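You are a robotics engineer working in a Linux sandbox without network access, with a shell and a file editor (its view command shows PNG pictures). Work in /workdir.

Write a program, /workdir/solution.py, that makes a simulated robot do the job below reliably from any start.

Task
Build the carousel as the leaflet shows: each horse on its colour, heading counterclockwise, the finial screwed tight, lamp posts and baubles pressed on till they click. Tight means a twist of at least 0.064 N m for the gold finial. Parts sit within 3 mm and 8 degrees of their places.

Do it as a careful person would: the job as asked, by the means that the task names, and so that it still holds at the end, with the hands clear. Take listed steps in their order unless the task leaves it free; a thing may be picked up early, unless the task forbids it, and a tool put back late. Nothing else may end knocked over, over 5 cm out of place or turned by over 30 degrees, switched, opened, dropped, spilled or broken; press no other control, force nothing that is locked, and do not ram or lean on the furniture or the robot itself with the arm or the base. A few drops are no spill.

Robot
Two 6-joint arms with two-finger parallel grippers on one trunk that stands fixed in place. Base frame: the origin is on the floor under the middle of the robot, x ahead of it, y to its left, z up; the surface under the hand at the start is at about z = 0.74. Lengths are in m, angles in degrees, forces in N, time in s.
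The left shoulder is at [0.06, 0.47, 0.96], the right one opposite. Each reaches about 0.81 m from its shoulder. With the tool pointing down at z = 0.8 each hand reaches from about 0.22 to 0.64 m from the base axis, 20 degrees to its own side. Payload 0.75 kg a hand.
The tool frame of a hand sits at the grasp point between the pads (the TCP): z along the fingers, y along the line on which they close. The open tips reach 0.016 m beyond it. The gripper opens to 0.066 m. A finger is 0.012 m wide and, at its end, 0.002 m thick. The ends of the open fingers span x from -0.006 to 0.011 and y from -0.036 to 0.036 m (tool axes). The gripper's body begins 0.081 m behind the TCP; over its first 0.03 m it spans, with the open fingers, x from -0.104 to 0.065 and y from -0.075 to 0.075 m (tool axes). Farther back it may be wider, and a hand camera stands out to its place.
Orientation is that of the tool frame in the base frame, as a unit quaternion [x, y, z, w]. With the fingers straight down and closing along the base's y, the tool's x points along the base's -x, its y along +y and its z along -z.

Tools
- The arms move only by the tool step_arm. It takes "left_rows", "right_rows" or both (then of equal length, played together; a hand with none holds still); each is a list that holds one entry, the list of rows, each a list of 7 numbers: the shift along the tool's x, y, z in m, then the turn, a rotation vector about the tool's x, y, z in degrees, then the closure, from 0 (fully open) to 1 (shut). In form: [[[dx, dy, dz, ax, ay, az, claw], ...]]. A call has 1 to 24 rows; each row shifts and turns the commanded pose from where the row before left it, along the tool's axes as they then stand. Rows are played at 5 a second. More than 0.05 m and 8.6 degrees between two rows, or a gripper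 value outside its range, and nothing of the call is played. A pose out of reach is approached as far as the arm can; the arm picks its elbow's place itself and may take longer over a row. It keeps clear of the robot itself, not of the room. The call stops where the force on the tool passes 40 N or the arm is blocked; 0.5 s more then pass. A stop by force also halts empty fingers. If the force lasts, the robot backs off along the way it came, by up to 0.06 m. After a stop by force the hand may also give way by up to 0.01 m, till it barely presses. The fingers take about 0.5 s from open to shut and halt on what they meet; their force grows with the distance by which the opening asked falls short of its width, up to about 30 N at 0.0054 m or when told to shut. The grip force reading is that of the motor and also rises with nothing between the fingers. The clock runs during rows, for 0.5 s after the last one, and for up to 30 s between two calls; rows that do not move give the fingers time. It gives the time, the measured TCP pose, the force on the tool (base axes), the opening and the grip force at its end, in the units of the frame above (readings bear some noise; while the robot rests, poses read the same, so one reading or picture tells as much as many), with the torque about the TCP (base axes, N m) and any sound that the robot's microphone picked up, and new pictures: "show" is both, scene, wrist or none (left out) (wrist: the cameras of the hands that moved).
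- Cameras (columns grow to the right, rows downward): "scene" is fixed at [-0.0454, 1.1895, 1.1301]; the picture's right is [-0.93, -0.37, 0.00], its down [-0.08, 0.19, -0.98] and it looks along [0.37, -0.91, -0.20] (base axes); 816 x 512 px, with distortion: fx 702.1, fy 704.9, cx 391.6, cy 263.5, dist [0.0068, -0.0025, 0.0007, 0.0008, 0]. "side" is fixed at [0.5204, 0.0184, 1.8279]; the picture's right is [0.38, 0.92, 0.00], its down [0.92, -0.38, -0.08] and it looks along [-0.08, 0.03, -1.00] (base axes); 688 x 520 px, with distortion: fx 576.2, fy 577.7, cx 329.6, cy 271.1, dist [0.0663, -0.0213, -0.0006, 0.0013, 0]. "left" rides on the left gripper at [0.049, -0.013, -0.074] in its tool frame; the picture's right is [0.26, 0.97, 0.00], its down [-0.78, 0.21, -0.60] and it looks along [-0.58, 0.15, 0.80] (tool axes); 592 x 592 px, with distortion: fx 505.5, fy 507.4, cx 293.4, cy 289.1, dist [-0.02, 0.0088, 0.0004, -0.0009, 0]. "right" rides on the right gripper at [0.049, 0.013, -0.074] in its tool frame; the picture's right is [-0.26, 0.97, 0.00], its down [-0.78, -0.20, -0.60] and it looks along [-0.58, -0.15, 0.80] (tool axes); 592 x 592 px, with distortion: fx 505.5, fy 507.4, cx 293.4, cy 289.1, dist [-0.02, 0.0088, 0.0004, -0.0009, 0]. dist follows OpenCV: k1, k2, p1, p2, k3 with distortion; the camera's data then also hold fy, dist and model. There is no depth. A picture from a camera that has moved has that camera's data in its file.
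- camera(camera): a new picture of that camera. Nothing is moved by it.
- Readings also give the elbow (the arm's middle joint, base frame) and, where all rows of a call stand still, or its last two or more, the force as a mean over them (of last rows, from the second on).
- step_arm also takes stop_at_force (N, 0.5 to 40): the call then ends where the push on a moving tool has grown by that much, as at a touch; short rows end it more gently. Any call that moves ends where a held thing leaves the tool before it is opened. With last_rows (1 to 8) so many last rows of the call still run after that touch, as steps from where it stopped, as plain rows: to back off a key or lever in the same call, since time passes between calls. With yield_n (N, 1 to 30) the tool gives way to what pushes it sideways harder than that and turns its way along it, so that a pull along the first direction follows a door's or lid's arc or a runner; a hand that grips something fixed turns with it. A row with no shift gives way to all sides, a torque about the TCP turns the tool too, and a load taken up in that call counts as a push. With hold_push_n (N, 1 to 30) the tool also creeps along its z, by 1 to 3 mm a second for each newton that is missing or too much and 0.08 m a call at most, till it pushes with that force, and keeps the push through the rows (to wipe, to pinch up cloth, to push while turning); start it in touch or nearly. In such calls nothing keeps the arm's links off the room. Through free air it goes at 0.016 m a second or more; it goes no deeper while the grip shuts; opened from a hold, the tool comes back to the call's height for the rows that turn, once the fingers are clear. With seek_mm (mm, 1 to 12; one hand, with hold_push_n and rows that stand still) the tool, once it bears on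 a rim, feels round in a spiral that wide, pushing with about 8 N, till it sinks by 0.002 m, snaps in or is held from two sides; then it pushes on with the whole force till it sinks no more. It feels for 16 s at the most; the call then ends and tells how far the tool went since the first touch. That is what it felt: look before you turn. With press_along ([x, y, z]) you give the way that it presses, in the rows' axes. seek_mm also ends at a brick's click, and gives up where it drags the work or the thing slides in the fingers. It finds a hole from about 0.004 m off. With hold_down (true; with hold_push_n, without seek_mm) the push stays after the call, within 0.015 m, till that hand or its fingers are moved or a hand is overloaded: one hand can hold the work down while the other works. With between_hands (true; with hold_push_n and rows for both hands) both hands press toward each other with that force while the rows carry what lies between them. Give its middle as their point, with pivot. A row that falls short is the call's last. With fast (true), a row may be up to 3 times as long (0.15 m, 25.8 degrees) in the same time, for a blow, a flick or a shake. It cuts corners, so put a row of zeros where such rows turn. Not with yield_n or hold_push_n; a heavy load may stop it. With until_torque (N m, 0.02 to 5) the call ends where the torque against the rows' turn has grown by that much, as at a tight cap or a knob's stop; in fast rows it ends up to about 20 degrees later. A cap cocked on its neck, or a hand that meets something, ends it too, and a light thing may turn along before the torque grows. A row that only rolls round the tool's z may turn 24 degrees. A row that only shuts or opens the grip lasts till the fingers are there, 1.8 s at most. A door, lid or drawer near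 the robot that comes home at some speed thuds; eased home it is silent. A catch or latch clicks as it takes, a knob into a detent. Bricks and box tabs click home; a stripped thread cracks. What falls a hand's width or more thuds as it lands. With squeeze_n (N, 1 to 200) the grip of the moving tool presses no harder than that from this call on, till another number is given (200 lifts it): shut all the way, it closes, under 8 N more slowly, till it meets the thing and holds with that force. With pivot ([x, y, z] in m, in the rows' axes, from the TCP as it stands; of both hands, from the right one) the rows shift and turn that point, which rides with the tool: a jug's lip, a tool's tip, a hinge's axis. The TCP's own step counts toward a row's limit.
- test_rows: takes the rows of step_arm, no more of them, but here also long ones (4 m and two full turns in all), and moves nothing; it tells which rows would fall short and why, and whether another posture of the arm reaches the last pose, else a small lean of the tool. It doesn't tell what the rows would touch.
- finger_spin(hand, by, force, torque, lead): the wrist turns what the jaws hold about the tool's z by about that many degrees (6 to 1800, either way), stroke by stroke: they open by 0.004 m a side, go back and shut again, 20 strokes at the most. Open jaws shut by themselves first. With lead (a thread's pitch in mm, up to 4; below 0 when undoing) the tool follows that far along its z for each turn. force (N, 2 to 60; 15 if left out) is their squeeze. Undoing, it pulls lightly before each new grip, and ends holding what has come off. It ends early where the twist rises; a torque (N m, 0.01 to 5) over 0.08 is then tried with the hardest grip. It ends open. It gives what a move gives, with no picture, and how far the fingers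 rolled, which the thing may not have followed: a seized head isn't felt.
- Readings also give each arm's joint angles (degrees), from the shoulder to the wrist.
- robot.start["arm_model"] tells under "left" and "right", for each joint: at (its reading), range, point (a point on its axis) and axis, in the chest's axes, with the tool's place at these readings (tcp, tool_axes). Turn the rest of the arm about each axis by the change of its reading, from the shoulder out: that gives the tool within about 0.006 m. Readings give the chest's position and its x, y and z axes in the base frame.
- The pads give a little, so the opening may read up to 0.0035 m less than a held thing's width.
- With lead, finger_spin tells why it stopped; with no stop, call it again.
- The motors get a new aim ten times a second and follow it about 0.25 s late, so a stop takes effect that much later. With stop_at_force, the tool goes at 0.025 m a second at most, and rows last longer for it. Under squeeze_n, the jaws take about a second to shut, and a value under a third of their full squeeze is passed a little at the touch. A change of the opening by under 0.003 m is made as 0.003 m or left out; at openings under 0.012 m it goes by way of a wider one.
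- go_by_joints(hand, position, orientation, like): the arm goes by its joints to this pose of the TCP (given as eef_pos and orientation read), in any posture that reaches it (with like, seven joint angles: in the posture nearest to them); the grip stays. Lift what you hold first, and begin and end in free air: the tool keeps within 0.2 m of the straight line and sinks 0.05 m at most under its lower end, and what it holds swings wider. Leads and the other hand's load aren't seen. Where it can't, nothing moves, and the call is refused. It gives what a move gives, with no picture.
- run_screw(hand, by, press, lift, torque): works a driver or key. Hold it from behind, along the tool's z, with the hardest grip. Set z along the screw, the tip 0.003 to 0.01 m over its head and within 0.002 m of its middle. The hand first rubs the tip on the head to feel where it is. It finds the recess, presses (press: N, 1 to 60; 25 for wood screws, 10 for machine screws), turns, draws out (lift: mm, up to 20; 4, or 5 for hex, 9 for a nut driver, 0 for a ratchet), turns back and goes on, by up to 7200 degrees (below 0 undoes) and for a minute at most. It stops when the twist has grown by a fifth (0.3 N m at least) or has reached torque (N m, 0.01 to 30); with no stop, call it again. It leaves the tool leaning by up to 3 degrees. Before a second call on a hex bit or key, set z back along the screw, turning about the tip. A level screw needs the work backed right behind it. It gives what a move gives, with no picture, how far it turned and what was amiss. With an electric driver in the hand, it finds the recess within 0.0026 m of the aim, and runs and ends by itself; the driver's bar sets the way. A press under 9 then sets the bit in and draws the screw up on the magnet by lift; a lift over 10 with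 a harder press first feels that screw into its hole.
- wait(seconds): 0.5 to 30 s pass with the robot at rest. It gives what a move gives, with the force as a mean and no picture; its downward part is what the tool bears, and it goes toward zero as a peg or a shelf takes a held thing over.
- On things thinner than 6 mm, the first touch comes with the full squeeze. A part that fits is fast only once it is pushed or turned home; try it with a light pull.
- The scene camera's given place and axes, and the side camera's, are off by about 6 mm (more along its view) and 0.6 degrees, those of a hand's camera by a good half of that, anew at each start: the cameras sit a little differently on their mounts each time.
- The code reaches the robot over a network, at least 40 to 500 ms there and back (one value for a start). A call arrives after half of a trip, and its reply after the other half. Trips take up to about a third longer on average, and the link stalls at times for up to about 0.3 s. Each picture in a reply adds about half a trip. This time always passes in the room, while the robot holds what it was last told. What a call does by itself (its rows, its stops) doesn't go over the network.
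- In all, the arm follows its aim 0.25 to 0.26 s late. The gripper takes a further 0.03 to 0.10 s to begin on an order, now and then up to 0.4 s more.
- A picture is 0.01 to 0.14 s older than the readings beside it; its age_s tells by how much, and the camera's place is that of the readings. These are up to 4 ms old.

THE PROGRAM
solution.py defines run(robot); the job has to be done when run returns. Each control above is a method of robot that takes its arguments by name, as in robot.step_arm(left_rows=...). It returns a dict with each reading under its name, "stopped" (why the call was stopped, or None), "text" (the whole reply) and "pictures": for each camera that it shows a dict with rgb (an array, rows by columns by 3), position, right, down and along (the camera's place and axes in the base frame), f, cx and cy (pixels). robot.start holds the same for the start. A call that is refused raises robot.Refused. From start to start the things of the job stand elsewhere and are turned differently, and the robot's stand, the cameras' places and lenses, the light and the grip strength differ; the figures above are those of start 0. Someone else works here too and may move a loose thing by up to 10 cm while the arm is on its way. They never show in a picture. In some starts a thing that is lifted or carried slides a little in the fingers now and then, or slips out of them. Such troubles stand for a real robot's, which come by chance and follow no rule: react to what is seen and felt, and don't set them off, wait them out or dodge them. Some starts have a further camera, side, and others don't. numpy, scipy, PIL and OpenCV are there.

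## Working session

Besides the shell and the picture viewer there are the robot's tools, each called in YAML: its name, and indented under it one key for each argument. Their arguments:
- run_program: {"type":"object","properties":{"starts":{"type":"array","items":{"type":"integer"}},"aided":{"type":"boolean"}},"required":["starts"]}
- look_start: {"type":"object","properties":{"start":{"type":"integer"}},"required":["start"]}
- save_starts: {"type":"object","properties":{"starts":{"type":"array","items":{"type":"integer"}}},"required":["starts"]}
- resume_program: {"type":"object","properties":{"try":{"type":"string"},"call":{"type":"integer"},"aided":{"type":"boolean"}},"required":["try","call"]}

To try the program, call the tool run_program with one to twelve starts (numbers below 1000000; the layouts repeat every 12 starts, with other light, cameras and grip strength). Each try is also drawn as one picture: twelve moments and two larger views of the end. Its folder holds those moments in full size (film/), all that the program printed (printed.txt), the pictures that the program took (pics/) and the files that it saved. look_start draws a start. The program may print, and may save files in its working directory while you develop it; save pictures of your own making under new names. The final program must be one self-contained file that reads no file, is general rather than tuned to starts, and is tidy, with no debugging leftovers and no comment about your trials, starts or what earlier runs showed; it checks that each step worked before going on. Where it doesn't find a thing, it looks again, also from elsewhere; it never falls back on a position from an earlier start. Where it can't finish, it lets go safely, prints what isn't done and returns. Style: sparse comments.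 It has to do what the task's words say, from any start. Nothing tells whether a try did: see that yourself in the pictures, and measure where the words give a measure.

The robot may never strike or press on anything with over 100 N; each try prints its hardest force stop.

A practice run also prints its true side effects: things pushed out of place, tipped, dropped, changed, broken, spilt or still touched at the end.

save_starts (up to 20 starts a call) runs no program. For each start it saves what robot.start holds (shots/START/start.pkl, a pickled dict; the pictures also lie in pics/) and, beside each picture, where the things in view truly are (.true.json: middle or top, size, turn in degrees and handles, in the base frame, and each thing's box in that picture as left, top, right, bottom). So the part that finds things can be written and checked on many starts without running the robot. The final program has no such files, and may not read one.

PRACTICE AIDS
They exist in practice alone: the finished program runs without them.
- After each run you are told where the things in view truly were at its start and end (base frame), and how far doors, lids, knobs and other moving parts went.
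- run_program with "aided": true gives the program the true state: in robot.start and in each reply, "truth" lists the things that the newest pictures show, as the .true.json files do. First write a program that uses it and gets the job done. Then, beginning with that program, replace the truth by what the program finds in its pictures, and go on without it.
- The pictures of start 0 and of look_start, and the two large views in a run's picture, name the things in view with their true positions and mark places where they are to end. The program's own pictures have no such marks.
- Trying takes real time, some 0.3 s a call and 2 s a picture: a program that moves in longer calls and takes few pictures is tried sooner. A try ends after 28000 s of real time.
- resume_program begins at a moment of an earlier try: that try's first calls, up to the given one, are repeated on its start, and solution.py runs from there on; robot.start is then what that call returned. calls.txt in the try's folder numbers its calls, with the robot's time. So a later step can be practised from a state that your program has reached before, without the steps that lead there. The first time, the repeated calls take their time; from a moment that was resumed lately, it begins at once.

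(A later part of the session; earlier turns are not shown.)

```bash
cd /workdir; cat src/10_core.py src/40_arm.py
```

```text
"""Builds the toy carousel with both arms.

All poses are 4x4 matrices in the deck frame: origin in the middle of the carousel's deck, z up,
x toward the wind-up key. A part's own frame has its origin under its foot and z along its axis.
"""
import itertools
import re
from contextlib import contextmanager, suppress

import cv2
import numpy as np
from scipy.sparse.csgraph import dijkstra
from scipy.spatial import ConvexHull, cKDTree
from scipy.spatial.transform import Rotation

DEG = np.pi / 180
MM = 1e-3
X, Y, Z = 0, 1, 2
DOWN = np.array([0, 0, -1.0])
LOOSE, HELD, MISSING, FITTED = range(4)
RANDOM = np.random.default_rng(1)
norm = np.linalg.norm
inv = np.linalg.inv


class Trouble(Exception):
    """A step did not work out; it may be tried again."""


class NoWay(Trouble):
    """An arm cannot get to a posture."""


# ---------------------------------------------------------------- geometry

def turn(axis, angle):
    angle = np.asarray(angle, float)
    m = np.tile(np.eye(4), angle.shape + (1, 1))
    i, j = (axis + 1) % 3, (axis + 2) % 3
    m[..., i, i] = m[..., j, j] = np.cos(angle)
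    m[..., j, i] = np.sin(angle)
    m[..., i, j] = -np.sin(angle)
    return m


def shift(x=0.0, y=0.0, z=0.0):
    p = np.stack(np.broadcast_arrays(x, y, z), -1)
    m = np.tile(np.eye(4), p.shape[:-1] + (1, 1))
    m[..., :3, 3] = p
    return m


def raised(pose, height):
    return shift(z=height) @ pose


def upright(pose):
    return shift(*pose[:3, 3]) @ turn(Z, np.arctan2(pose[1, 0], pose[0, 0]))


def frame(rotation, position):
    m = shift(*position)
    m[:3, :3] = rotation
    return m


def twist(v):
    """The pose of a shift v[:3] and a rotation vector v[3:]."""
    return frame(Rotation.from_rotvec(v[3:]).as_matrix(), v[:3])


def untwist(m):
    return np.r_[m[:3, 3], Rotation.from_matrix(m[:3, :3]).as_rotvec()]


def nudged(m, v):
    """The pose m shifted by v[:3] and turned about its own origin by v[3:], both in outer axes."""
    return frame(Rotation.from_rotvec(v[3:]).as_matrix() @ m[:3, :3], m[:3, 3] + v[:3])


def gap(a, b):
    """The nudge that takes pose a to pose b."""
    rotation = Rotation.from_matrix(b[..., :3, :3] @ np.swapaxes(a[..., :3, :3], -1, -2))
    return np.concatenate([b[..., :3, 3] - a[..., :3, 3], rotation.as_rotvec()], -1)


def apply(m, points):
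    return np.asarray(points) @ np.swapaxes(m[..., :3, :3], -1, -2) + m[..., None, :3, 3]


def unit(v):
    return v / (norm(v, axis=-1, keepdims=True) + 1e-12)


def wrap(angle, period=2 * np.pi):
    return (angle + period / 2) % period - period / 2


def between(a, b):
    """The shortest rotation vector that takes direction a to direction b."""
    axis = np.cross(a, b)
    return unit(axis) * np.arctan2(norm(axis), np.dot(a, b))


def bell(offsets, spread):
    return np.exp(-0.5 * (offsets ** 2).sum(-1) / spread ** 2)


def combos(*ranges):
    return np.array(list(itertools.product(*ranges)), float).T


# ---------------------------------------------------------------- arms

UPPER_ARM, FOREARM, HAND = np.array([0.06, 0, 0.3]), 0.3, 0.1997
JOINT_LOW = np.array([-175, -104, 2, -175, -105, -175]) * DEG
JOINT_HIGH = np.array([175, 73, 178, 175, 126, 175]) * DEG
FULL_OPENING, PAD_END, PAD_HALF = 66 * MM, np.array([2.5, 0, 16]) * MM, 6 * MM
FRICTION = np.array([0.26, 0.85, 0.42, 0.15, 0.18, 0.3]) * DEG
COMPLIANCE = np.array([0.38, 0.29, 0.25, 0.5, 0.34, 1.75]) * DEG
JITTER = np.array([0.08, 0.2, 0.25, 0.3, 0.25, 0.3]) * DEG
RUNWAY, RUNWAY_TILTS = 9 * MM, combos(*[(-2, -1, 0, 1, 2)] * 3).T * DEG
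SHOULDER, JOINT_WEIGHTS = np.eye(6)[1], np.array([1, 1, 0.8, 0.35, 0.35, 0.2])
PARKED = np.array([0, -17, 110, 0, 85, 0]) * DEG
WORKPLACE = shift(0.52, 0, 0.79)
# Spread of the joint zeros, of the camera on its bracket and of the shoulder's place beside the deck.
ERROR_SPREAD = np.r_[[2.5 * DEG] * 6, [3.5 * MM] * 3, [0.4 * DEG] * 3, 0.05, 0.05, 0.012, 0.7 * DEG, 0.7 * DEG, 3 * DEG]
READING_SPREAD = np.r_[[0.15 * MM] * 3, [0.045 * DEG] * 3]


def links(q):
    """Frames of the upper arm, the forearm and the tool, seen from the shoulder."""
    q = np.moveaxis(q, -1, 0)
    upper = turn(Z, q[0]) @ turn(Y, q[1])
    fore = upper @ shift(*UPPER_ARM) @ turn(Y, q[2])
    return upper, fore, fore @ shift(z=FOREARM) @ turn(Z, q[3]) @ turn(Y, q[4]) @ turn(Z, q[5]) @ shift(z=HAND)


def angles(tool, near=None):
    """The joint angles of tool poses seen from the shoulder, with the wrist posture nearest to `near`."""
    wrist = tool[..., :3, 3] - HAND * tool[..., :3, 2]
    span, upper = norm(wrist, axis=-1), norm(UPPER_ARM)
    waist = np.arctan2(wrist[..., 1], wrist[..., 0])
    slope = np.arccos(wrist[..., 2] / span)
    lift = slope - np.arccos(np.clip((upper ** 2 + span ** 2 - FOREARM ** 2) / (2 * upper * span), -1, 1))
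    droop = slope + np.arccos(np.clip((FOREARM ** 2 + span ** 2 - upper ** 2) / (2 * FOREARM * span), -1, 1))
    lift = lift - np.arctan2(UPPER_ARM[0], UPPER_ARM[2])
    rest = turn(Y, -droop) @ turn(Z, -waist) @ tool
    q = np.stack([waist, lift, droop - lift, np.arctan2(rest[..., 1, 2], rest[..., 0, 2]),
                  np.arccos(np.clip(rest[..., 2, 2], -1, 1)), np.arctan2(rest[..., 2, 1], -rest[..., 2, 0])], -1)
    flipped = wrap(q * (1, 1, 1, 1, -1, 1) + (0, 0, 0, np.pi, 0, np.pi))
    if near is None:
        flip = np.abs(q[..., 3]) > 110 * DEG
    else:
        flip = np.abs(wrap(flipped - near)).sum(-1) < np.abs(wrap(q - near)).sum(-1)
    return np.where(flip[..., None], flipped, q)


def sag(q):
    """How far the soft joints hang beyond their command under the arm's own weight."""
    upper, fore, tool = links(q)
    hand = 0.1 * tool[..., :3, 2] - 0.03 * tool[..., :3, 0]
    outward = np.stack([np.cos(q[..., 0]), np.sin(q[..., 0]), 0 * q[..., 0]], -1)
    elbow, forearm, reach = ((v * outward).sum(-1) for v in (fore[..., :3, 3], FOREARM * fore[..., :3, 2], hand))
    moment = np.cross(hand, (0, 0, -1))
    pitch = (fore @ turn(Z, q[..., 3]))[..., :3, 1]
    return DEG * np.stack([0 * elbow, 3.8 * elbow + 1.5 * forearm + 0.5 * reach, 1.9 * forearm + 1.5 * reach,
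                           4 * (moment * fore[..., :3, 2]).sum(-1), 2.5 * (moment * pitch).sum(-1),
                           5 * (moment * tool[..., :3, 2]).sum(-1)], -1)


def jacobian(q, point):
    """Shift and turn of a point on the tool (in tool axes) per radian of each joint."""
    poses = links(q + 1e-6 * np.eye(7, 6, -1))[2] @ shift(*point)
    return np.array([gap(poses[0], pose) for pose in poses[1:]]).T / 1e-6


def joint_room(q):
    return np.minimum(q - JOINT_LOW, JOINT_HIGH - q).min(-1)


def strain(q):
    """A cost for awkward postures, infinite where the arm cannot work."""
    room, bend, pitch = joint_room(q) / DEG, q[..., 2] / DEG, np.abs(q[..., 4]) / DEG
    cost = sum(most * np.clip((soft - value) / (soft - hard), 0, None) ** 2 + np.where(value < hard, np.inf, 0)
               for value, hard, soft, most in ((room, 5, 14, 1), (bend, 29, 52, 1.5), (pitch, 13, 40, 3)))
    return cost + np.where(np.abs(q[..., 0]) > 100 * DEG, np.inf, 0)


class Arm:
    """One arm: its calibration against the deck and its moves. Joint angles q are as read."""

    def __init__(self, robot, side):
        self.robot, self.side = robot, side
        sign = 1 if side == "right" else -1
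        self.signs = np.array([sign, 1, 1, sign, 1, sign])
        self.shoulder = shift(*np.add(robot.start["chest position"], robot.start["arm_model"][side]["point"][1]))
        self.whites, self.mishaps, self.clicked = [], [], False
        self.note(robot.start)
        self.aim, self.bias, self.claw = self.q - sag(self.q), np.zeros(6), 0.0
        self.command = links(self.aim)[2]
        self.bracket = inv(self.shoulder @ links(self.q)[2]) @ View(robot.start["pictures"][side]).read
        self.stand = inv(WORKPLACE) @ self.shoulder
        self.errors, self.sightings = np.zeros(18), []
        self.part = self.hold = self.run = None

    def note(self, reply):
        def read(name):
            return np.array(reply[f"{self.side}_{name}"], float)

        tool = frame(Rotation.from_quat(read("orientation")).as_matrix(), read("eef_pos"))
        self.q = angles(inv(self.shoulder) @ tool, np.delete(read("joint angles"), 2) * DEG * self.signs)
        self.wrench, self.opening = np.r_[read("contact_force"), read("moment")], float(read("opening"))
        self.reply = reply
        self.clicked |= "snap" in str(reply.get("heard"))

    @property
    def base(self):
        return self.stand @ twist(self.errors[12:])

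    @property
    def mount(self):
        return self.bracket @ twist(self.errors[6:12])

    def tool(self, q=None):
        return self.base @ links((self.q if q is None else q) + self.errors[:6])[2]

    def held(self):
        return self.tool() @ self.hold

    def joints(self, tool, near=None):
        return angles(inv(self.base) @ tool, near) - self.errors[:6]

    def cost(self, q):
        """A cost for awkward postures and for those near one that has failed."""
        return strain(q + self.errors[:6]) + sum(3 * bell((q - bad) * JOINT_WEIGHTS, 8 * DEG) for bad in self.mishaps)

    def cameras(self, q, errors):
        return self.stand @ twist(errors[12:]) @ links(q + errors[:6])[2] @ self.bracket @ twist(errors[6:12])

    def calibrate(self, q, camera, firmness):
        """Takes in one more measured camera pose and fits the arm's errors to all of them."""
        spread = inv(firmness) + np.diag(READING_SPREAD ** 2)
        self.sightings.append((q, camera, np.linalg.cholesky(inv(spread)).T))
        qs, cameras, weights = (np.array(v) for v in zip(*self.sightings))

        def misses(errors):
            return (weights @ gap(cameras, self.cameras(qs, errors))[..., None])[..., 0]

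        trust = np.ones(len(qs))
        for _ in range(5):
            now = misses(self.errors)
            slopes = np.stack([misses(self.errors + step) - now for step in 1e-5 * np.diag(ERROR_SPREAD)], -1) / 1e-5
            slopes, now = (slopes * trust[:, None, None]).reshape(-1, 18), (now * trust[:, None]).ravel()
            self.errors = self.errors - ERROR_SPREAD * np.linalg.solve(
                slopes.T @ slopes + np.eye(18), slopes.T @ now + self.errors / ERROR_SPREAD)
            trust = 1 / np.sqrt(1 + (misses(self.errors) ** 2).sum(1) / 40)
        return norm(misses(self.errors)[-1])

    def swing(self, q):
        """Goes by the joints, straight to this posture; False if the robot refuses."""
        aim = q - sag(q) + FRICTION * np.clip((q - self.q) / FRICTION, -1, 1)
        tool = self.shoulder @ links(aim)[2]
        try:
            self.note(self.robot.go_by_joints(hand=self.side, position=tool[:3, 3].tolist(),
                                              orientation=Rotation.from_matrix(tool[:3, :3]).as_quat().tolist(),
                                              like=np.insert(aim * self.signs / DEG, 2, 0).tolist()))
        except self.robot.Refused:
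            return False
        self.aim, self.command, self.bias = aim, links(aim)[2], np.zeros(6)
        self.take_stock()
        return True

    def take_stock(self):
        """Raises Trouble if the last move lost the part or was stopped."""
        stop, part = self.reply["stopped"], self.part
        if stop:
            self.aim, self.command = self.q, links(self.q)[2]
        if part and (self.opening < MM or "left the tool" in str(stop)):
            part.pose, part.state, self.part = self.held(), MISSING, None
            raise Trouble(f"the {part.kind.name} slipped out of the hand")
        if stop:
            self.mishaps.append(self.q)
            raise Trouble(f"the {self.side} arm was stopped")

    def play(self, aims, opening=None, **options):
        """Plays these commanded postures, one a row."""
        if opening is not None:
            self.claw = float(np.clip(1 - opening / FULL_OPENING, 0, 1))
        path = [self.aim]
        for aim in aims:
            if np.abs(aim - path[-1]).max() > 60 * DEG:
                raise Trouble(f"the {self.side} arm cannot follow that path")
            for pieces in itertools.count(1):
                postures = np.linspace(path[-1], aim, pieces + 1)
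                steps = gap(links(postures[:-1])[2], links(postures[1:])[2])
                if (norm(steps.reshape(-1, 2, 3), axis=2) < (0.045, 8.3 * DEG)).all():
                    break
            path += list(postures[1:])
        for first in range(1, len(path), 24):
            rows = []
            for self.aim in path[first:first + 24]:
                step = untwist(inv(self.command) @ links(self.aim)[2])
                shifted, turned = step[:3].round(4), (step[3:] / DEG).round(2)
                self.command = self.command @ twist(np.r_[shifted, turned * DEG])
                rows.append([*shifted.tolist(), *turned.tolist(), self.claw])
            self.note(self.robot.step_arm(**{f"{self.side}_rows": [rows]}, **options))
            cut_short = re.search(r"out of reach.*?row (\d+)", self.reply["text"])
            if cut_short:
                self.aim = np.mean(path[:first + int(cut_short[1])][-2:], 0)
                self.command = links(self.aim)[2]
                self.mishaps.append(self.q)
            self.take_stock()
            if cut_short:
                break

    def rest(self, rows=1, opening=None, **options):
        self.play([self.aim] * rows, opening, **options)

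    def course(self, tools, pace):
        """Commands that take the tool straight through these poses, allowing for sag and friction."""
        aims, start, q = [], self.tool(), self.q
        drag = np.clip((self.aim - self.bias - q + sag(q)) / FRICTION, -1, 1)
        for tool in tools:
            step = gap(start, tool)
            count = int(max(norm(step[:3]) / pace, norm(step[3:]) / (7.7 * DEG))) + 1
            for share in np.arange(1, count + 1) / count:
                before, q = q, self.joints(nudged(start, step * share), q)
                drag = np.clip(drag + (q - before) / (0.06 * DEG), -1, 1)
                aims.append(q - sag(q) + FRICTION * drag + self.bias)
            start = tool
        return aims

    def glide(self, *tools, pace=0.02, **options):
        self.play(self.course(tools, pace), **options)

    def slacken(self, **options):
        """Takes all push off the tool."""
        self.play([self.q - sag(self.q)], **options)

    def motions(self, point):
        """How a point of the tool moves per radian of each joint."""
        return self.base[:3, :3] @ jacobian(self.q + self.errors[:6], point)[:3]

    def give(self, force, point):
        """The change of command that makes a point of the tool push with this force."""
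        return COMPLIANCE * (force @ self.motions(point))

    def land(self, tool, **options):
        """Rises and comes down on this pose with every joint sliding, so that friction acts alike each time."""
        q, drag = self.joints(tool, self.q), FRICTION * np.sign(self.run)
        here, there = self.q - sag(self.q) - drag, q - sag(q) + self.bias
        top = there - drag - 2 * self.run
        end = there + drag
        self.play([here, here - self.run / 2, top, top, end - 1.5 * self.run, end - self.run, end, end], **options)

    def confirm(self, tool, slack):
        """Raises Trouble unless the fingertips have got this near to a pose."""
        if norm(apply(self.tool() - tool, [PAD_END])) > slack:
            self.mishaps.append(self.joints(tool, self.q))
            raise Trouble(f"the {self.side} hand falls short")

    def poise(self, tool, point, tolerance, tries=4):
        """Lands on a pose in free air till a point of the tool is near enough, learning how far the joints fall short."""
        q, place = self.joints(tool, self.q), tool @ shift(*point)
        tops = [nudged(place, np.r_[0, 0, RUNWAY, tilt]) for tilt in RUNWAY_TILTS]
        runs = q - self.joints(np.array(tops) @ shift(*-point), q)
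        merits = (np.abs(runs) / JITTER).min(1) - np.abs(runs).max(1) // (8 * DEG)
        self.run = runs[(merits + np.minimum(joint_room(q - 2 * runs) / DEG - 3, 0)).argmax()]
        for attempt in range(tries):
            self.land(tool)
            self.confirm(tool, 13 * MM)
            self.bias = self.bias + (q - self.q) / (1.2 + attempt)
            if norm(apply(self.tool(), [point])[0] - place[:3, 3]) < tolerance:
                break

    def lift(self, height, pace=0.02):
        """Goes straight up, drawing in where the arm would be stretched too far, or else by the shoulder alone."""
        tool = raised(self.tool(), height)
        inward = unit(np.r_[(self.base - tool)[:2, 3], 0])
        tools = shift(*np.outer(inward, np.arange(0, height, 3 * MM))) @ tool
        aims = self.course([tools[np.argmax(self.joints(tools, self.q)[:, 2] + self.errors[2] > 22 * DEG)]], pace)
        if np.abs(np.diff([self.aim, *aims], axis=0)).max() > 30 * DEG or joint_room(aims[-1]) < 0:
            aims = [self.aim - SHOULDER * (2 * height + 2 * FRICTION)]
        self.play(aims)

    def locate(self, view):
        """Gives a view of this arm its camera's pose and the fingers that stand in it."""
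        tool = self.tool(view.q)
        view.pose = tool @ self.mount
        view.screens = [(FINGER, tool @ shift(y=view.opening / 2)), (FINGER_MATE, tool @ shift(y=-view.opening / 2))]

    def look(self):
        self.rest(show="wrist")
        view = View(self.reply["pictures"][self.side])
        view.arm, view.q, view.opening = self, self.q, self.opening
        self.locate(view)
        white = view.white_point()
        if white is not None and self.part is None:
            self.whites.append(white)
        view.classify(np.median(self.whites or [(4.9, 4.85, 4.8)], 0))
        return view
```

```bash
cd /workdir; cat src/50_room.py src/64_grips.py
```

```text
# ---------------------------------------------------------------- room to move

CELL = 1.5 * MM
CORNER = np.array([-0.45, -0.8])
FLOOR_PLAN = CORNER + CELL * np.moveaxis(np.mgrid[:600, :1068], 0, -1)
TRAVEL_MARGINS = np.array([3, 10, 20]) * MM


def hand_points():
    """Points on a fingertip, on the rest of that finger and on the hand's body, in tool axes."""
    body = prism(oblong(-20, 22, -77, 77), -98, -72, BLACK) + prism(oblong(20, 64, -25, 25), -93, -69, BLACK)
    body += prism(oblong(-113, -65, -22, 22), -134, -98, BLACK) + prism(oblong(-65, 20, -25, 25), -130, -90, BLACK)
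    body += hull(np.c_[oblong(-38, 22, -40, 40), [-135] * 4], np.c_[oblong(-24, 22, -77, 77), [-98] * 4], BLACK)[:4]
    body += lathe([(38, -240), (38, -130, BLACK)], 12)
    tip = np.r_[FINGER.vertices, FINGER.points]
    finger = np.r_[FINGER.vertices, Shape([(c / MM, BLACK) for c in FINGER.corners], 9).points]
    return tip[tip[:, 2] > -8 * MM], finger[finger[:, 2] <= -8 * MM], Shape(body, 15)


TIP_POINTS, FINGER_POINTS, BODY = hand_points()
BODY_POINTS = BODY.points
SLEEVE = Shape(lathe([(0, 0), (40, 0, BLACK), (40, 330), (0, 330)], 8), 22)


def limbs(arm):
    """The (shape, pose) pairs of an arm from the elbow on."""
    _, fore, tool = (arm.base @ link for link in links(arm.q + arm.errors[:6]))
    return [(FINGER, tool @ shift(y=arm.opening / 2)), (FINGER_MATE, tool @ shift(y=-arm.opening / 2)), (BODY, tool),
            (SLEEVE, fore)]


def burden(arm):
    return [(arm.part.shape, arm.tool() @ arm.hold)] if arm.part else []


def cells(points):
    return np.clip(((points[..., :2] - CORNER) / CELL + 0.5).astype(int), 0, np.array(FLOOR_PLAN.shape[:2]) - 1)


def stamp(heights, shape, pose):
    """Raises the height map to cover a shape."""
    points = apply(pose, np.r_[shape.points, shape.vertices])
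    np.maximum.at(heights, tuple(cells(points).T), points[:, 2])


class Terrain:
    """A height map of everything that the hands must stay clear of, and the things that hang above it."""

    def __init__(self, heights, things=(), hanging=()):
        self.heights, self.widened = heights.copy(), {}
        for shape, pose in things:
            stamp(self.heights, shape, pose)
        self.hanging = hanging and cKDTree(np.concatenate([apply(pose, shape.points[:600]) for shape, pose in hanging]))

    def height(self, points, margin):
        size = 2 * round(margin / CELL) + 1
        if size not in self.widened:
            self.widened[size] = cv2.dilate(self.heights, cv2.getStructuringElement(cv2.MORPH_ELLIPSE, (size, size)))
        index = cells(points)
        return self.widened[size][index[..., 0], index[..., 1]]

    def headroom(self, poses, points, margin):
        """For each pose, the least height of its points over all that lies within the margin of them."""
        rooms = [np.zeros(0)]
        for first in range(0, len(poses), 400):
            placed_points = apply(np.float32(poses[first:first + 400]), np.float32(points))
            rooms.append((placed_points[..., 2] - self.height(placed_points, margin)).min(1))
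        return np.concatenate(rooms)

    def clears(self, tools, opening, extra=0.0):
        """Whether the hand is free at each of these poses; extra widens its margins."""
        free = np.ones(len(tools), bool)
        for points, margin, lift in ((TIP_POINTS, 1.5 * MM, -1.5 * MM), (FINGER_POINTS, 3 * MM, 0)):
            points = points + (0, opening / 2, 0)
            free[free] = self.headroom(tools[free], np.r_[points, points * (1, -1, 1)], margin + extra) > lift
        free[free] = self.headroom(tools[free], BODY_POINTS, 9 * MM + extra) > 5 * MM + extra
        return free

    def passes(self, arm, postures, margin):
        """Whether the hand and its load keep this far from everything in each posture."""
        fingers = np.r_[FINGER.vertices, FINGER_POINTS] + (0, arm.opening / 2, 0)
        points = np.r_[fingers, fingers * (1, -1, 1), BODY_POINTS]
        if arm.part:
            points = np.r_[points, apply(arm.hold, arm.part.shape.points[:400])]
        tools = arm.tool(postures)
        free = (self.headroom(tools, points, margin) > margin) & self.spares(arm, postures)
        if self.hanging:
            sleeves = arm.base @ links(postures[free] + arm.errors[:6])[1]
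            limb = np.concatenate([apply(tools[free], points[::2]), apply(sleeves, SLEEVE.points)], 1)
            free[free] = np.isinf(self.hanging.query(limb, distance_upper_bound=margin + 12 * MM)[0]).all(1)
        return free

    def spares(self, arm, postures):
        """Whether the forearm is free in each posture."""
        return self.headroom(arm.base @ links(postures + arm.errors[:6])[1], SLEEVE.points, 15 * MM) > 5 * MM


def detours(arm, q):
    """Postures above and behind this one."""
    lifted = q - np.array([6, 14, 26])[:, None] * DEG * SHOULDER
    backed = arm.joints(shift(z=np.array([0.01, 0.04, 0.06])) @ arm.tool(q) @ shift(z=np.array([-0.04, -0.04, -0.1])), q)
    return np.r_[lifted, backed, [np.r_[q[0], PARKED[1:5], q[5]]]]


def leeway(arm, postures, terrain):
    """How many of the margins the arm keeps in each posture."""
    return sum(terrain.passes(arm, postures, margin) for margin in TRAVEL_MARGINS)


def travel(arm, goal, terrain):
    """Takes the arm to a posture: straight up out of a tight place, across by its joints and straight down."""
    def clear_above(q):
        postures = arm.joints(raised(arm.tool(q), np.arange(0, 55, 10) * MM), q)
        room = leeway(arm, postures, terrain)
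        usable = np.logical_and.accumulate(np.r_[True, np.isfinite(arm.cost(postures[1:]))] & (room >= room[0]))
        index = (room * usable).argmax()
        return postures[index] if index else q

    start, top = clear_above(arm.q), clear_above(goal)
    if start is not arm.q:
        arm.glide(arm.tool(start))
    cross(arm, top, terrain)
    if top is not goal:
        arm.glide(arm.tool(goal))


def cross(arm, goal, terrain):
    """Takes the arm to a posture by its joints, round what is in the way."""
    def blocked(a, b):
        path = np.linspace(a, b, 3 + int(norm((b - a) * JOINT_WEIGHTS) / (1.2 * DEG)))
        from_ends = norm(arm.tool(path)[:, None, :3, 3] - arm.tool(ends)[:, :3, 3], axis=2)
        needed = np.minimum((end_levels + np.maximum(from_ends // (20 * MM) - 1, -0.5)).min(1), len(TRAVEL_MARGINS))
        return (leeway(arm, path, terrain) < np.floor(needed)).any()

    ends = np.array([arm.q, goal])
    end_levels = leeway(arm, ends, terrain)
    nodes = np.r_[detours(arm, arm.q), detours(arm, goal)]
    share = RANDOM.uniform(0, 1, (80, 1))
    scatter = RANDOM.normal((0, -12, 0, 0, 0, 0), (14, 14, 20, 25, 25, 25), (80, 6)) * DEG
    nodes = np.r_[nodes, share * arm.q + (1 - share) * goal + scatter]
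    nodes = nodes[arm.cost(nodes) < 6]
    nodes = np.r_[ends, nodes[terrain.passes(arm, nodes, TRAVEL_MARGINS[-1])]]
    lengths = norm((nodes - nodes[:, None]) * JOINT_WEIGHTS, axis=2) + 20 * DEG
    here, checked, refusals = 0, set(), 0
    for _ in range(300):
        costs, onward = dijkstra(lengths, indices=1, return_predecessors=True)
        if not np.isfinite(costs[here]):
            break
        route = [here]
        while route[-1] != 1:
            route.append(onward[route[-1]])
        a, b = next((leg for leg in zip(route, route[1:]) if leg not in checked), route[:2])
        if (a, b) not in checked:
            checked.add((a, b))
            if not blocked(nodes[a], nodes[b]):
                continue
        elif swing_far(arm, nodes[b]):
            if b == 1:
                return
            here = b
            continue
        elif (refusals := refusals + 1) > 3:
            break
        lengths[a, b] = lengths[b, a] = np.inf
    arm.mishaps.append(goal)
    raise NoWay(f"the {arm.side} arm finds no free way")


def swing_far(arm, goal, depth=2):
    """Swings to a posture, by halves where the robot refuses the whole way."""
    return arm.swing(goal) or depth > 0 and swing_far(arm, (arm.q + goal) / 2, depth - 1) and swing_far(
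        arm, goal, depth - 1)


def viewpoints(arm, target, distances, terrain, margin):
    """Postures from which the arm's camera sees the target past its load: the postures, their lines of sight and costs."""
    azimuth, lean, spin, distance = combos(range(0, 360, 30), (8, 22, 36, 50, 64), range(0, 360, 30), distances)
    cameras = turn(Z, azimuth * DEG) @ turn(Y, np.pi - lean * DEG) @ turn(Z, spin * DEG) @ arm.mount
    sights = cameras[:, :3, :3] @ unit(np.array([-0.33 * arm.signs[0], -0.15, 1] if arm.part else [0, 0, 1]))
    cameras[:, :3, 3] = target - sights * distance[:, None]
    q = arm.joints(cameras @ inv(arm.mount))
    cost = arm.cost(q)
    good = np.isfinite(cost)
    good[good] = terrain.passes(arm, q[good], margin)
    return q[good], sights[good], cost[good]

# ---------------------------------------------------------------- grips

SLANTS = np.array([0, 15, 25, 33, 40, 47, 54, 62, 75, 90, 105, 120, 135, -15, -25, -33, -40, -47, -54, -62, -75, -90,
                   -105, -120, -135]) * DEG
SLANT_COSTS = np.where(np.abs(SLANTS) > 80 * DEG, np.inf, 0.5 * SLANTS ** 2)
SPIN_STEP = 7.5 * DEG
SPINS = turn(Z, np.arange(48) * SPIN_STEP)
FINGER_ROOM, RELEASE_ROOM, HOVER, LINE_UP = np.array([11, 5, 35, 12]) * MM
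HOP_COST = 3.0


def holds(kind, on_its_side=False):
    """For each slant of the fingers against a part's axis, the part's pose in the hand that pinches it.

    At positive slants the camera is above the fingers when the part is upright."""
    sin, cos = np.abs(np.sin(SLANTS)), np.cos(SLANTS)
    depth = kind.width / 2 if kind not in HORSES else 6 * MM if on_its_side else 20 * MM
    beyond = np.minimum(8 * MM * sin, depth - MM - PAD_HALF * np.abs(cos))
    height = kind.grip_height - PAD_HALF * (1 - sin) * np.sign(cos)
    return shift(*PAD_END) @ turn(Y, np.pi - SLANTS) @ shift(np.sign(SLANTS) * beyond, 0, -height)


def grips(kind, poses):
    """The hand's pose for each pose of a part, slant and spin."""
    return np.reshape([pose @ SPINS @ inv(holds(kind, abs(pose[2, 1]) > 0.5))[:, None] for pose in poses],
                      (-1, len(SLANTS), len(SPINS), 4, 4))


def levelled(kind, pose):
    """A round part's pose, turned about its axis till its y axis is level."""
    return pose if kind.period else pose @ turn(Z, np.arctan2(-pose[2, 1], -pose[2, 0]))


def effort(arm, tools, terrain, opening, rise=HOVER / 2):
    """A cost for working at each of these tool poses, which are reached from above; infinite where it cannot be."""
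    shape, tools = tools.shape[:-2], tools.reshape(-1, 4, 4)
    cost = np.where(tools[:, 2, 2] < 0.1, 0, np.inf)
    q = arm.joints(tools)
    cost += arm.cost(q) + 0.3 * arm.cost(arm.joints(raised(tools, rise), q))
    good = np.isfinite(cost)
    good[good] = terrain.clears(tools[good], opening)
    good[good] = terrain.spares(arm, q[good])
    cost[good] += 1.0 * ~terrain.clears(tools[good], opening, 3 * MM)
    cost[good] += 0.6 * (terrain.headroom(tools[good], BODY_POINTS, 20 * MM) < 5 * MM)
    return np.where(good, cost, np.inf).reshape(shape)


def alike(kind, costs):
    """The least of the costs of spins that give the same grip."""
    return costs.reshape(*costs.shape[:-1], -1, round(kind.period / SPIN_STEP) or 1).min(-2)


def symmetries(kind):
    return SPINS[::round(kind.period / SPIN_STEP) or 1]


def attitudes(azimuths, leans, spins):
    """Turns of the tool in which its fingers close about level."""
    azimuth, lean, spin = combos(azimuths, leans, spins) * DEG
    poses = turn(Z, azimuth) @ turn(Y, np.pi - lean) @ turn(Z, spin)
    return poses[np.abs(poses[:, 2, 1]) < 0.4]


def odd_grips(part, turns, depths):
    """Yields sets of grips with these turns that do for moving a part: tool poses, their opening and their costs."""
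    skews = np.arcsin(np.minimum(np.abs(turns[:, :3, 1] @ part.pose[:3, 2]), 1))
    for height, width, least, greatest in part.kind.pinches:
        for most, depth in itertools.product((greatest,) if least else (8 * DEG, greatest), depths):
            chosen = (skews >= least) & (skews <= most)
            tools = shift(*apply(part.pose, [(0, 0, height)])[0]) @ turns[chosen] @ shift(-PAD_END[0], 0, -depth * MM)
            costs = 2 * np.minimum(skews[chosen], 0.6) + 3 * np.abs(tools[:, 2, 1]) + 0.5 * tools[:, 2, 2] + 0.2 * depth - 1.6
            if len(tools):
                yield tools, width + 8 * MM + 15 * MM * np.sin(most - least), costs


def any_grip(part, arm, terrain):
    """The best of the odd grips: its cost, the tool's pose and the opening."""
    best = np.inf, None, None
    turns = attitudes(range(0, 360, 10), range(0, 60, 5), range(0, 360, 10))
    for tools, opening, costs in odd_grips(part, turns, (10.5, 13)):
        costs = costs + effort(arm, tools, terrain, opening)
        if costs.min() < best[0]:
            best = costs.min(), tools[costs.argmin()], opening
    return best


def efforts(kind, poses, arms, terrain, room, rise=HOVER / 2):
    """The effort for each arm, pose of a part, slant and spin."""
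    return np.array([effort(arm, grips(kind, poses), terrain, kind.width + room, rise) for arm in arms])


def best_grip(part, arms, terrain, ahead=0.0, onward=(0.5, 0.5)):
    """The cheapest grip on a part: its cost, the arm, the tool's pose and the opening.

    `ahead` holds the costs that follow each arm, slant and spin, `onward` those that follow each arm's odd grips."""
    kind, options = part.kind, []
    pose = levelled(kind, part.pose)
    tools = grips(kind, [pose])[0]
    if kind in HORSES:
        forward, _, upward = np.moveaxis(tools[..., :3, 2] @ pose[:3, :3], -1, 0)
        head_in_way = (forward < -0.3) & (upward > -0.2)
        ahead = ahead + np.where(head_in_way, np.inf, 4 * np.maximum(upward + 0.2, 0))
    for room, penalty in ((FINGER_ROOM, 0), (7 * MM, 0.7)):
        costs = efforts(kind, pose[None], arms, terrain, room)[:, 0] + ahead + 6 * np.abs(tools[..., 2, 1]) + penalty
        side, slant, spin = np.unravel_index(costs.argmin(), costs.shape)
        options.append((costs.min(), arms[side], tools[slant, spin], kind.width + room))
    for arm, later in zip(arms, onward):
        if min(option[0] for option in options) > later + 1.5:
            cost, tool, opening = any_grip(part, arm, terrain)
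            options.append((cost + later, arm, tool, opening))
    return min(options, key=lambda option: option[0])


def best_pose(arm, poses, terrain, room, extra=0.0, rise=HOVER / 2):
    """Of these poses for the part in the hand and their equals, the cheapest: its cost, index and pose."""
    if not len(poses):
        return np.inf, None, None
    poses = poses[:, None] @ symmetries(arm.part.kind)
    costs = effort(arm, poses @ inv(arm.hold), terrain, arm.opening + room, rise) + np.reshape(extra, (-1, 1))
    index = np.unravel_index(costs.argmin(), costs.shape)
    return costs[index], index[0], poses[index]


def remote(points, arms):
    """Whether these points lie near the end of the arms' reach or near the nook behind the deck."""
    reach = np.min([norm(points[..., :2] - arm.base[:2, 3], axis=-1) for arm in arms], 0)
    return (reach > 0.61) | (norm(points[..., :2] - KEY_SPOT[:2], axis=-1) < 0.17)


def free_spots(radius, arms, terrain):
    """Places on free, level ground near either arm and between them."""
    heights = terrain.heights
    level = np.abs(heights - ground(FLOOR_PLAN)) + cv2.morphologyEx(heights, cv2.MORPH_GRADIENT, disc_mask(1)) < MM
    level[tuple(cells(TRAY_SOCKETS).T)] = False
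    level &= (FLOOR_PLAN[..., 0] > -0.29) & (np.abs(FLOOR_PLAN[..., 1]) < 0.55) & ~remote(FLOOR_PLAN, arms)
    spare = CELL * cv2.distanceTransform(np.uint8(level & (heights < -0.02)), cv2.DIST_L2, 3) - radius
    fair = np.where(spare > 8 * MM, np.minimum(spare, 0.045), -9) - 0.03 * norm(FLOOR_PLAN - (-0.1, 0), axis=2)
    off = np.array([np.abs(norm(FLOOR_PLAN - arm.base[:2, 3], axis=2) - 0.48) for arm in arms])
    scores = [fair - 0.3 * remoteness for remoteness in (*off, off.max(0))]
    return [FLOOR_PLAN[np.unravel_index(score.argmax(), score.shape)] for score in scores if score.max() > -1]


def resting_places(part, arms, terrain):
    """Poses in which a part can be put down: standing, and lying if it lies now."""
    kind, lying = part.kind, part.pose[2, 2] < 0.8
    attitudes = list(turn(Z, np.arange(0, kind.period or 1e-6, 30 * DEG)))
    if lying and kind is not CANOPY:
        spin = np.arctan2(part.pose[2, 1], -part.pose[2, 0])
        attitudes += list(turn(Z, np.arange(0, 360, 30) * DEG) @ turn(Y, kind.rests[1]) @ turn(Z, spin))
    spots = free_spots(kind.shape.radius if lying or kind is CANOPY else 20 * MM, arms, terrain)
    places = [shift(*spot) @ attitude @ shift(z=-kind.shape.middle[2]) for spot in spots for attitude in attitudes]
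    return dropped(kind.shape, np.reshape(places, (-1, 4, 4)))


class Route:
    """The cheapest way to get a part into a grip that serves all the goals, putting it down and taking it anew if need be."""

    def __init__(self, part, goals, arms, terrain):
        kind = part.kind
        self.places = resting_places(part, arms, terrain)
        rests = alike(kind, efforts(kind, self.places, arms, terrain, FINGER_ROOM))
        ahead = alike(kind, efforts(kind, goals, arms, terrain, RELEASE_ROOM, kind.mouth + LINE_UP)).mean(1)
        ahead = ahead + SLANT_COSTS[:, None]
        wobbly = (self.places[:, 2, 2] > 0.9) * (kind is POST) * 2.0
        for _ in range(3):
            self.worth = (rests + ahead[:, None]).min((0, 2, 3), initial=np.inf) + HOP_COST + wobbly
            ahead = np.minimum(ahead, (rests + self.worth[:, None, None]).min(1, initial=np.inf))
        tilting = np.abs(self.places[:, 2, 2] - part.pose[2, 2])
        onward = (rests.min((2, 3)) + self.worth + 10 * tilting).min(1, initial=np.inf) + 1
        self.cost, self.arm, self.tool, self.opening = best_grip(
            part, arms, terrain, np.tile(ahead, len(SPINS) // ahead.shape[2]), onward)


def longest_stroke(arm, pose, hold, terrain):
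    """The longest row of hand poses that turns the finial clockwise where it stands."""
    tools = np.tile(pose @ SPINS[::-1] @ inv(hold), (2, 1, 1))
    costs, q = effort(arm, tools, terrain, FINIAL.width + FINGER_ROOM), arm.joints(tools)
    best, first = slice(0, 0), 0
    for last in range(len(tools)):
        if costs[last] > 2.5:
            first = last + 1
        elif np.abs(q[last] - q[last - 1]).max() > 20 * DEG:
            first = last
        if best.stop - best.start < last + 1 - first <= 22:
            best = slice(first, last + 1)
    return tools[best]
```

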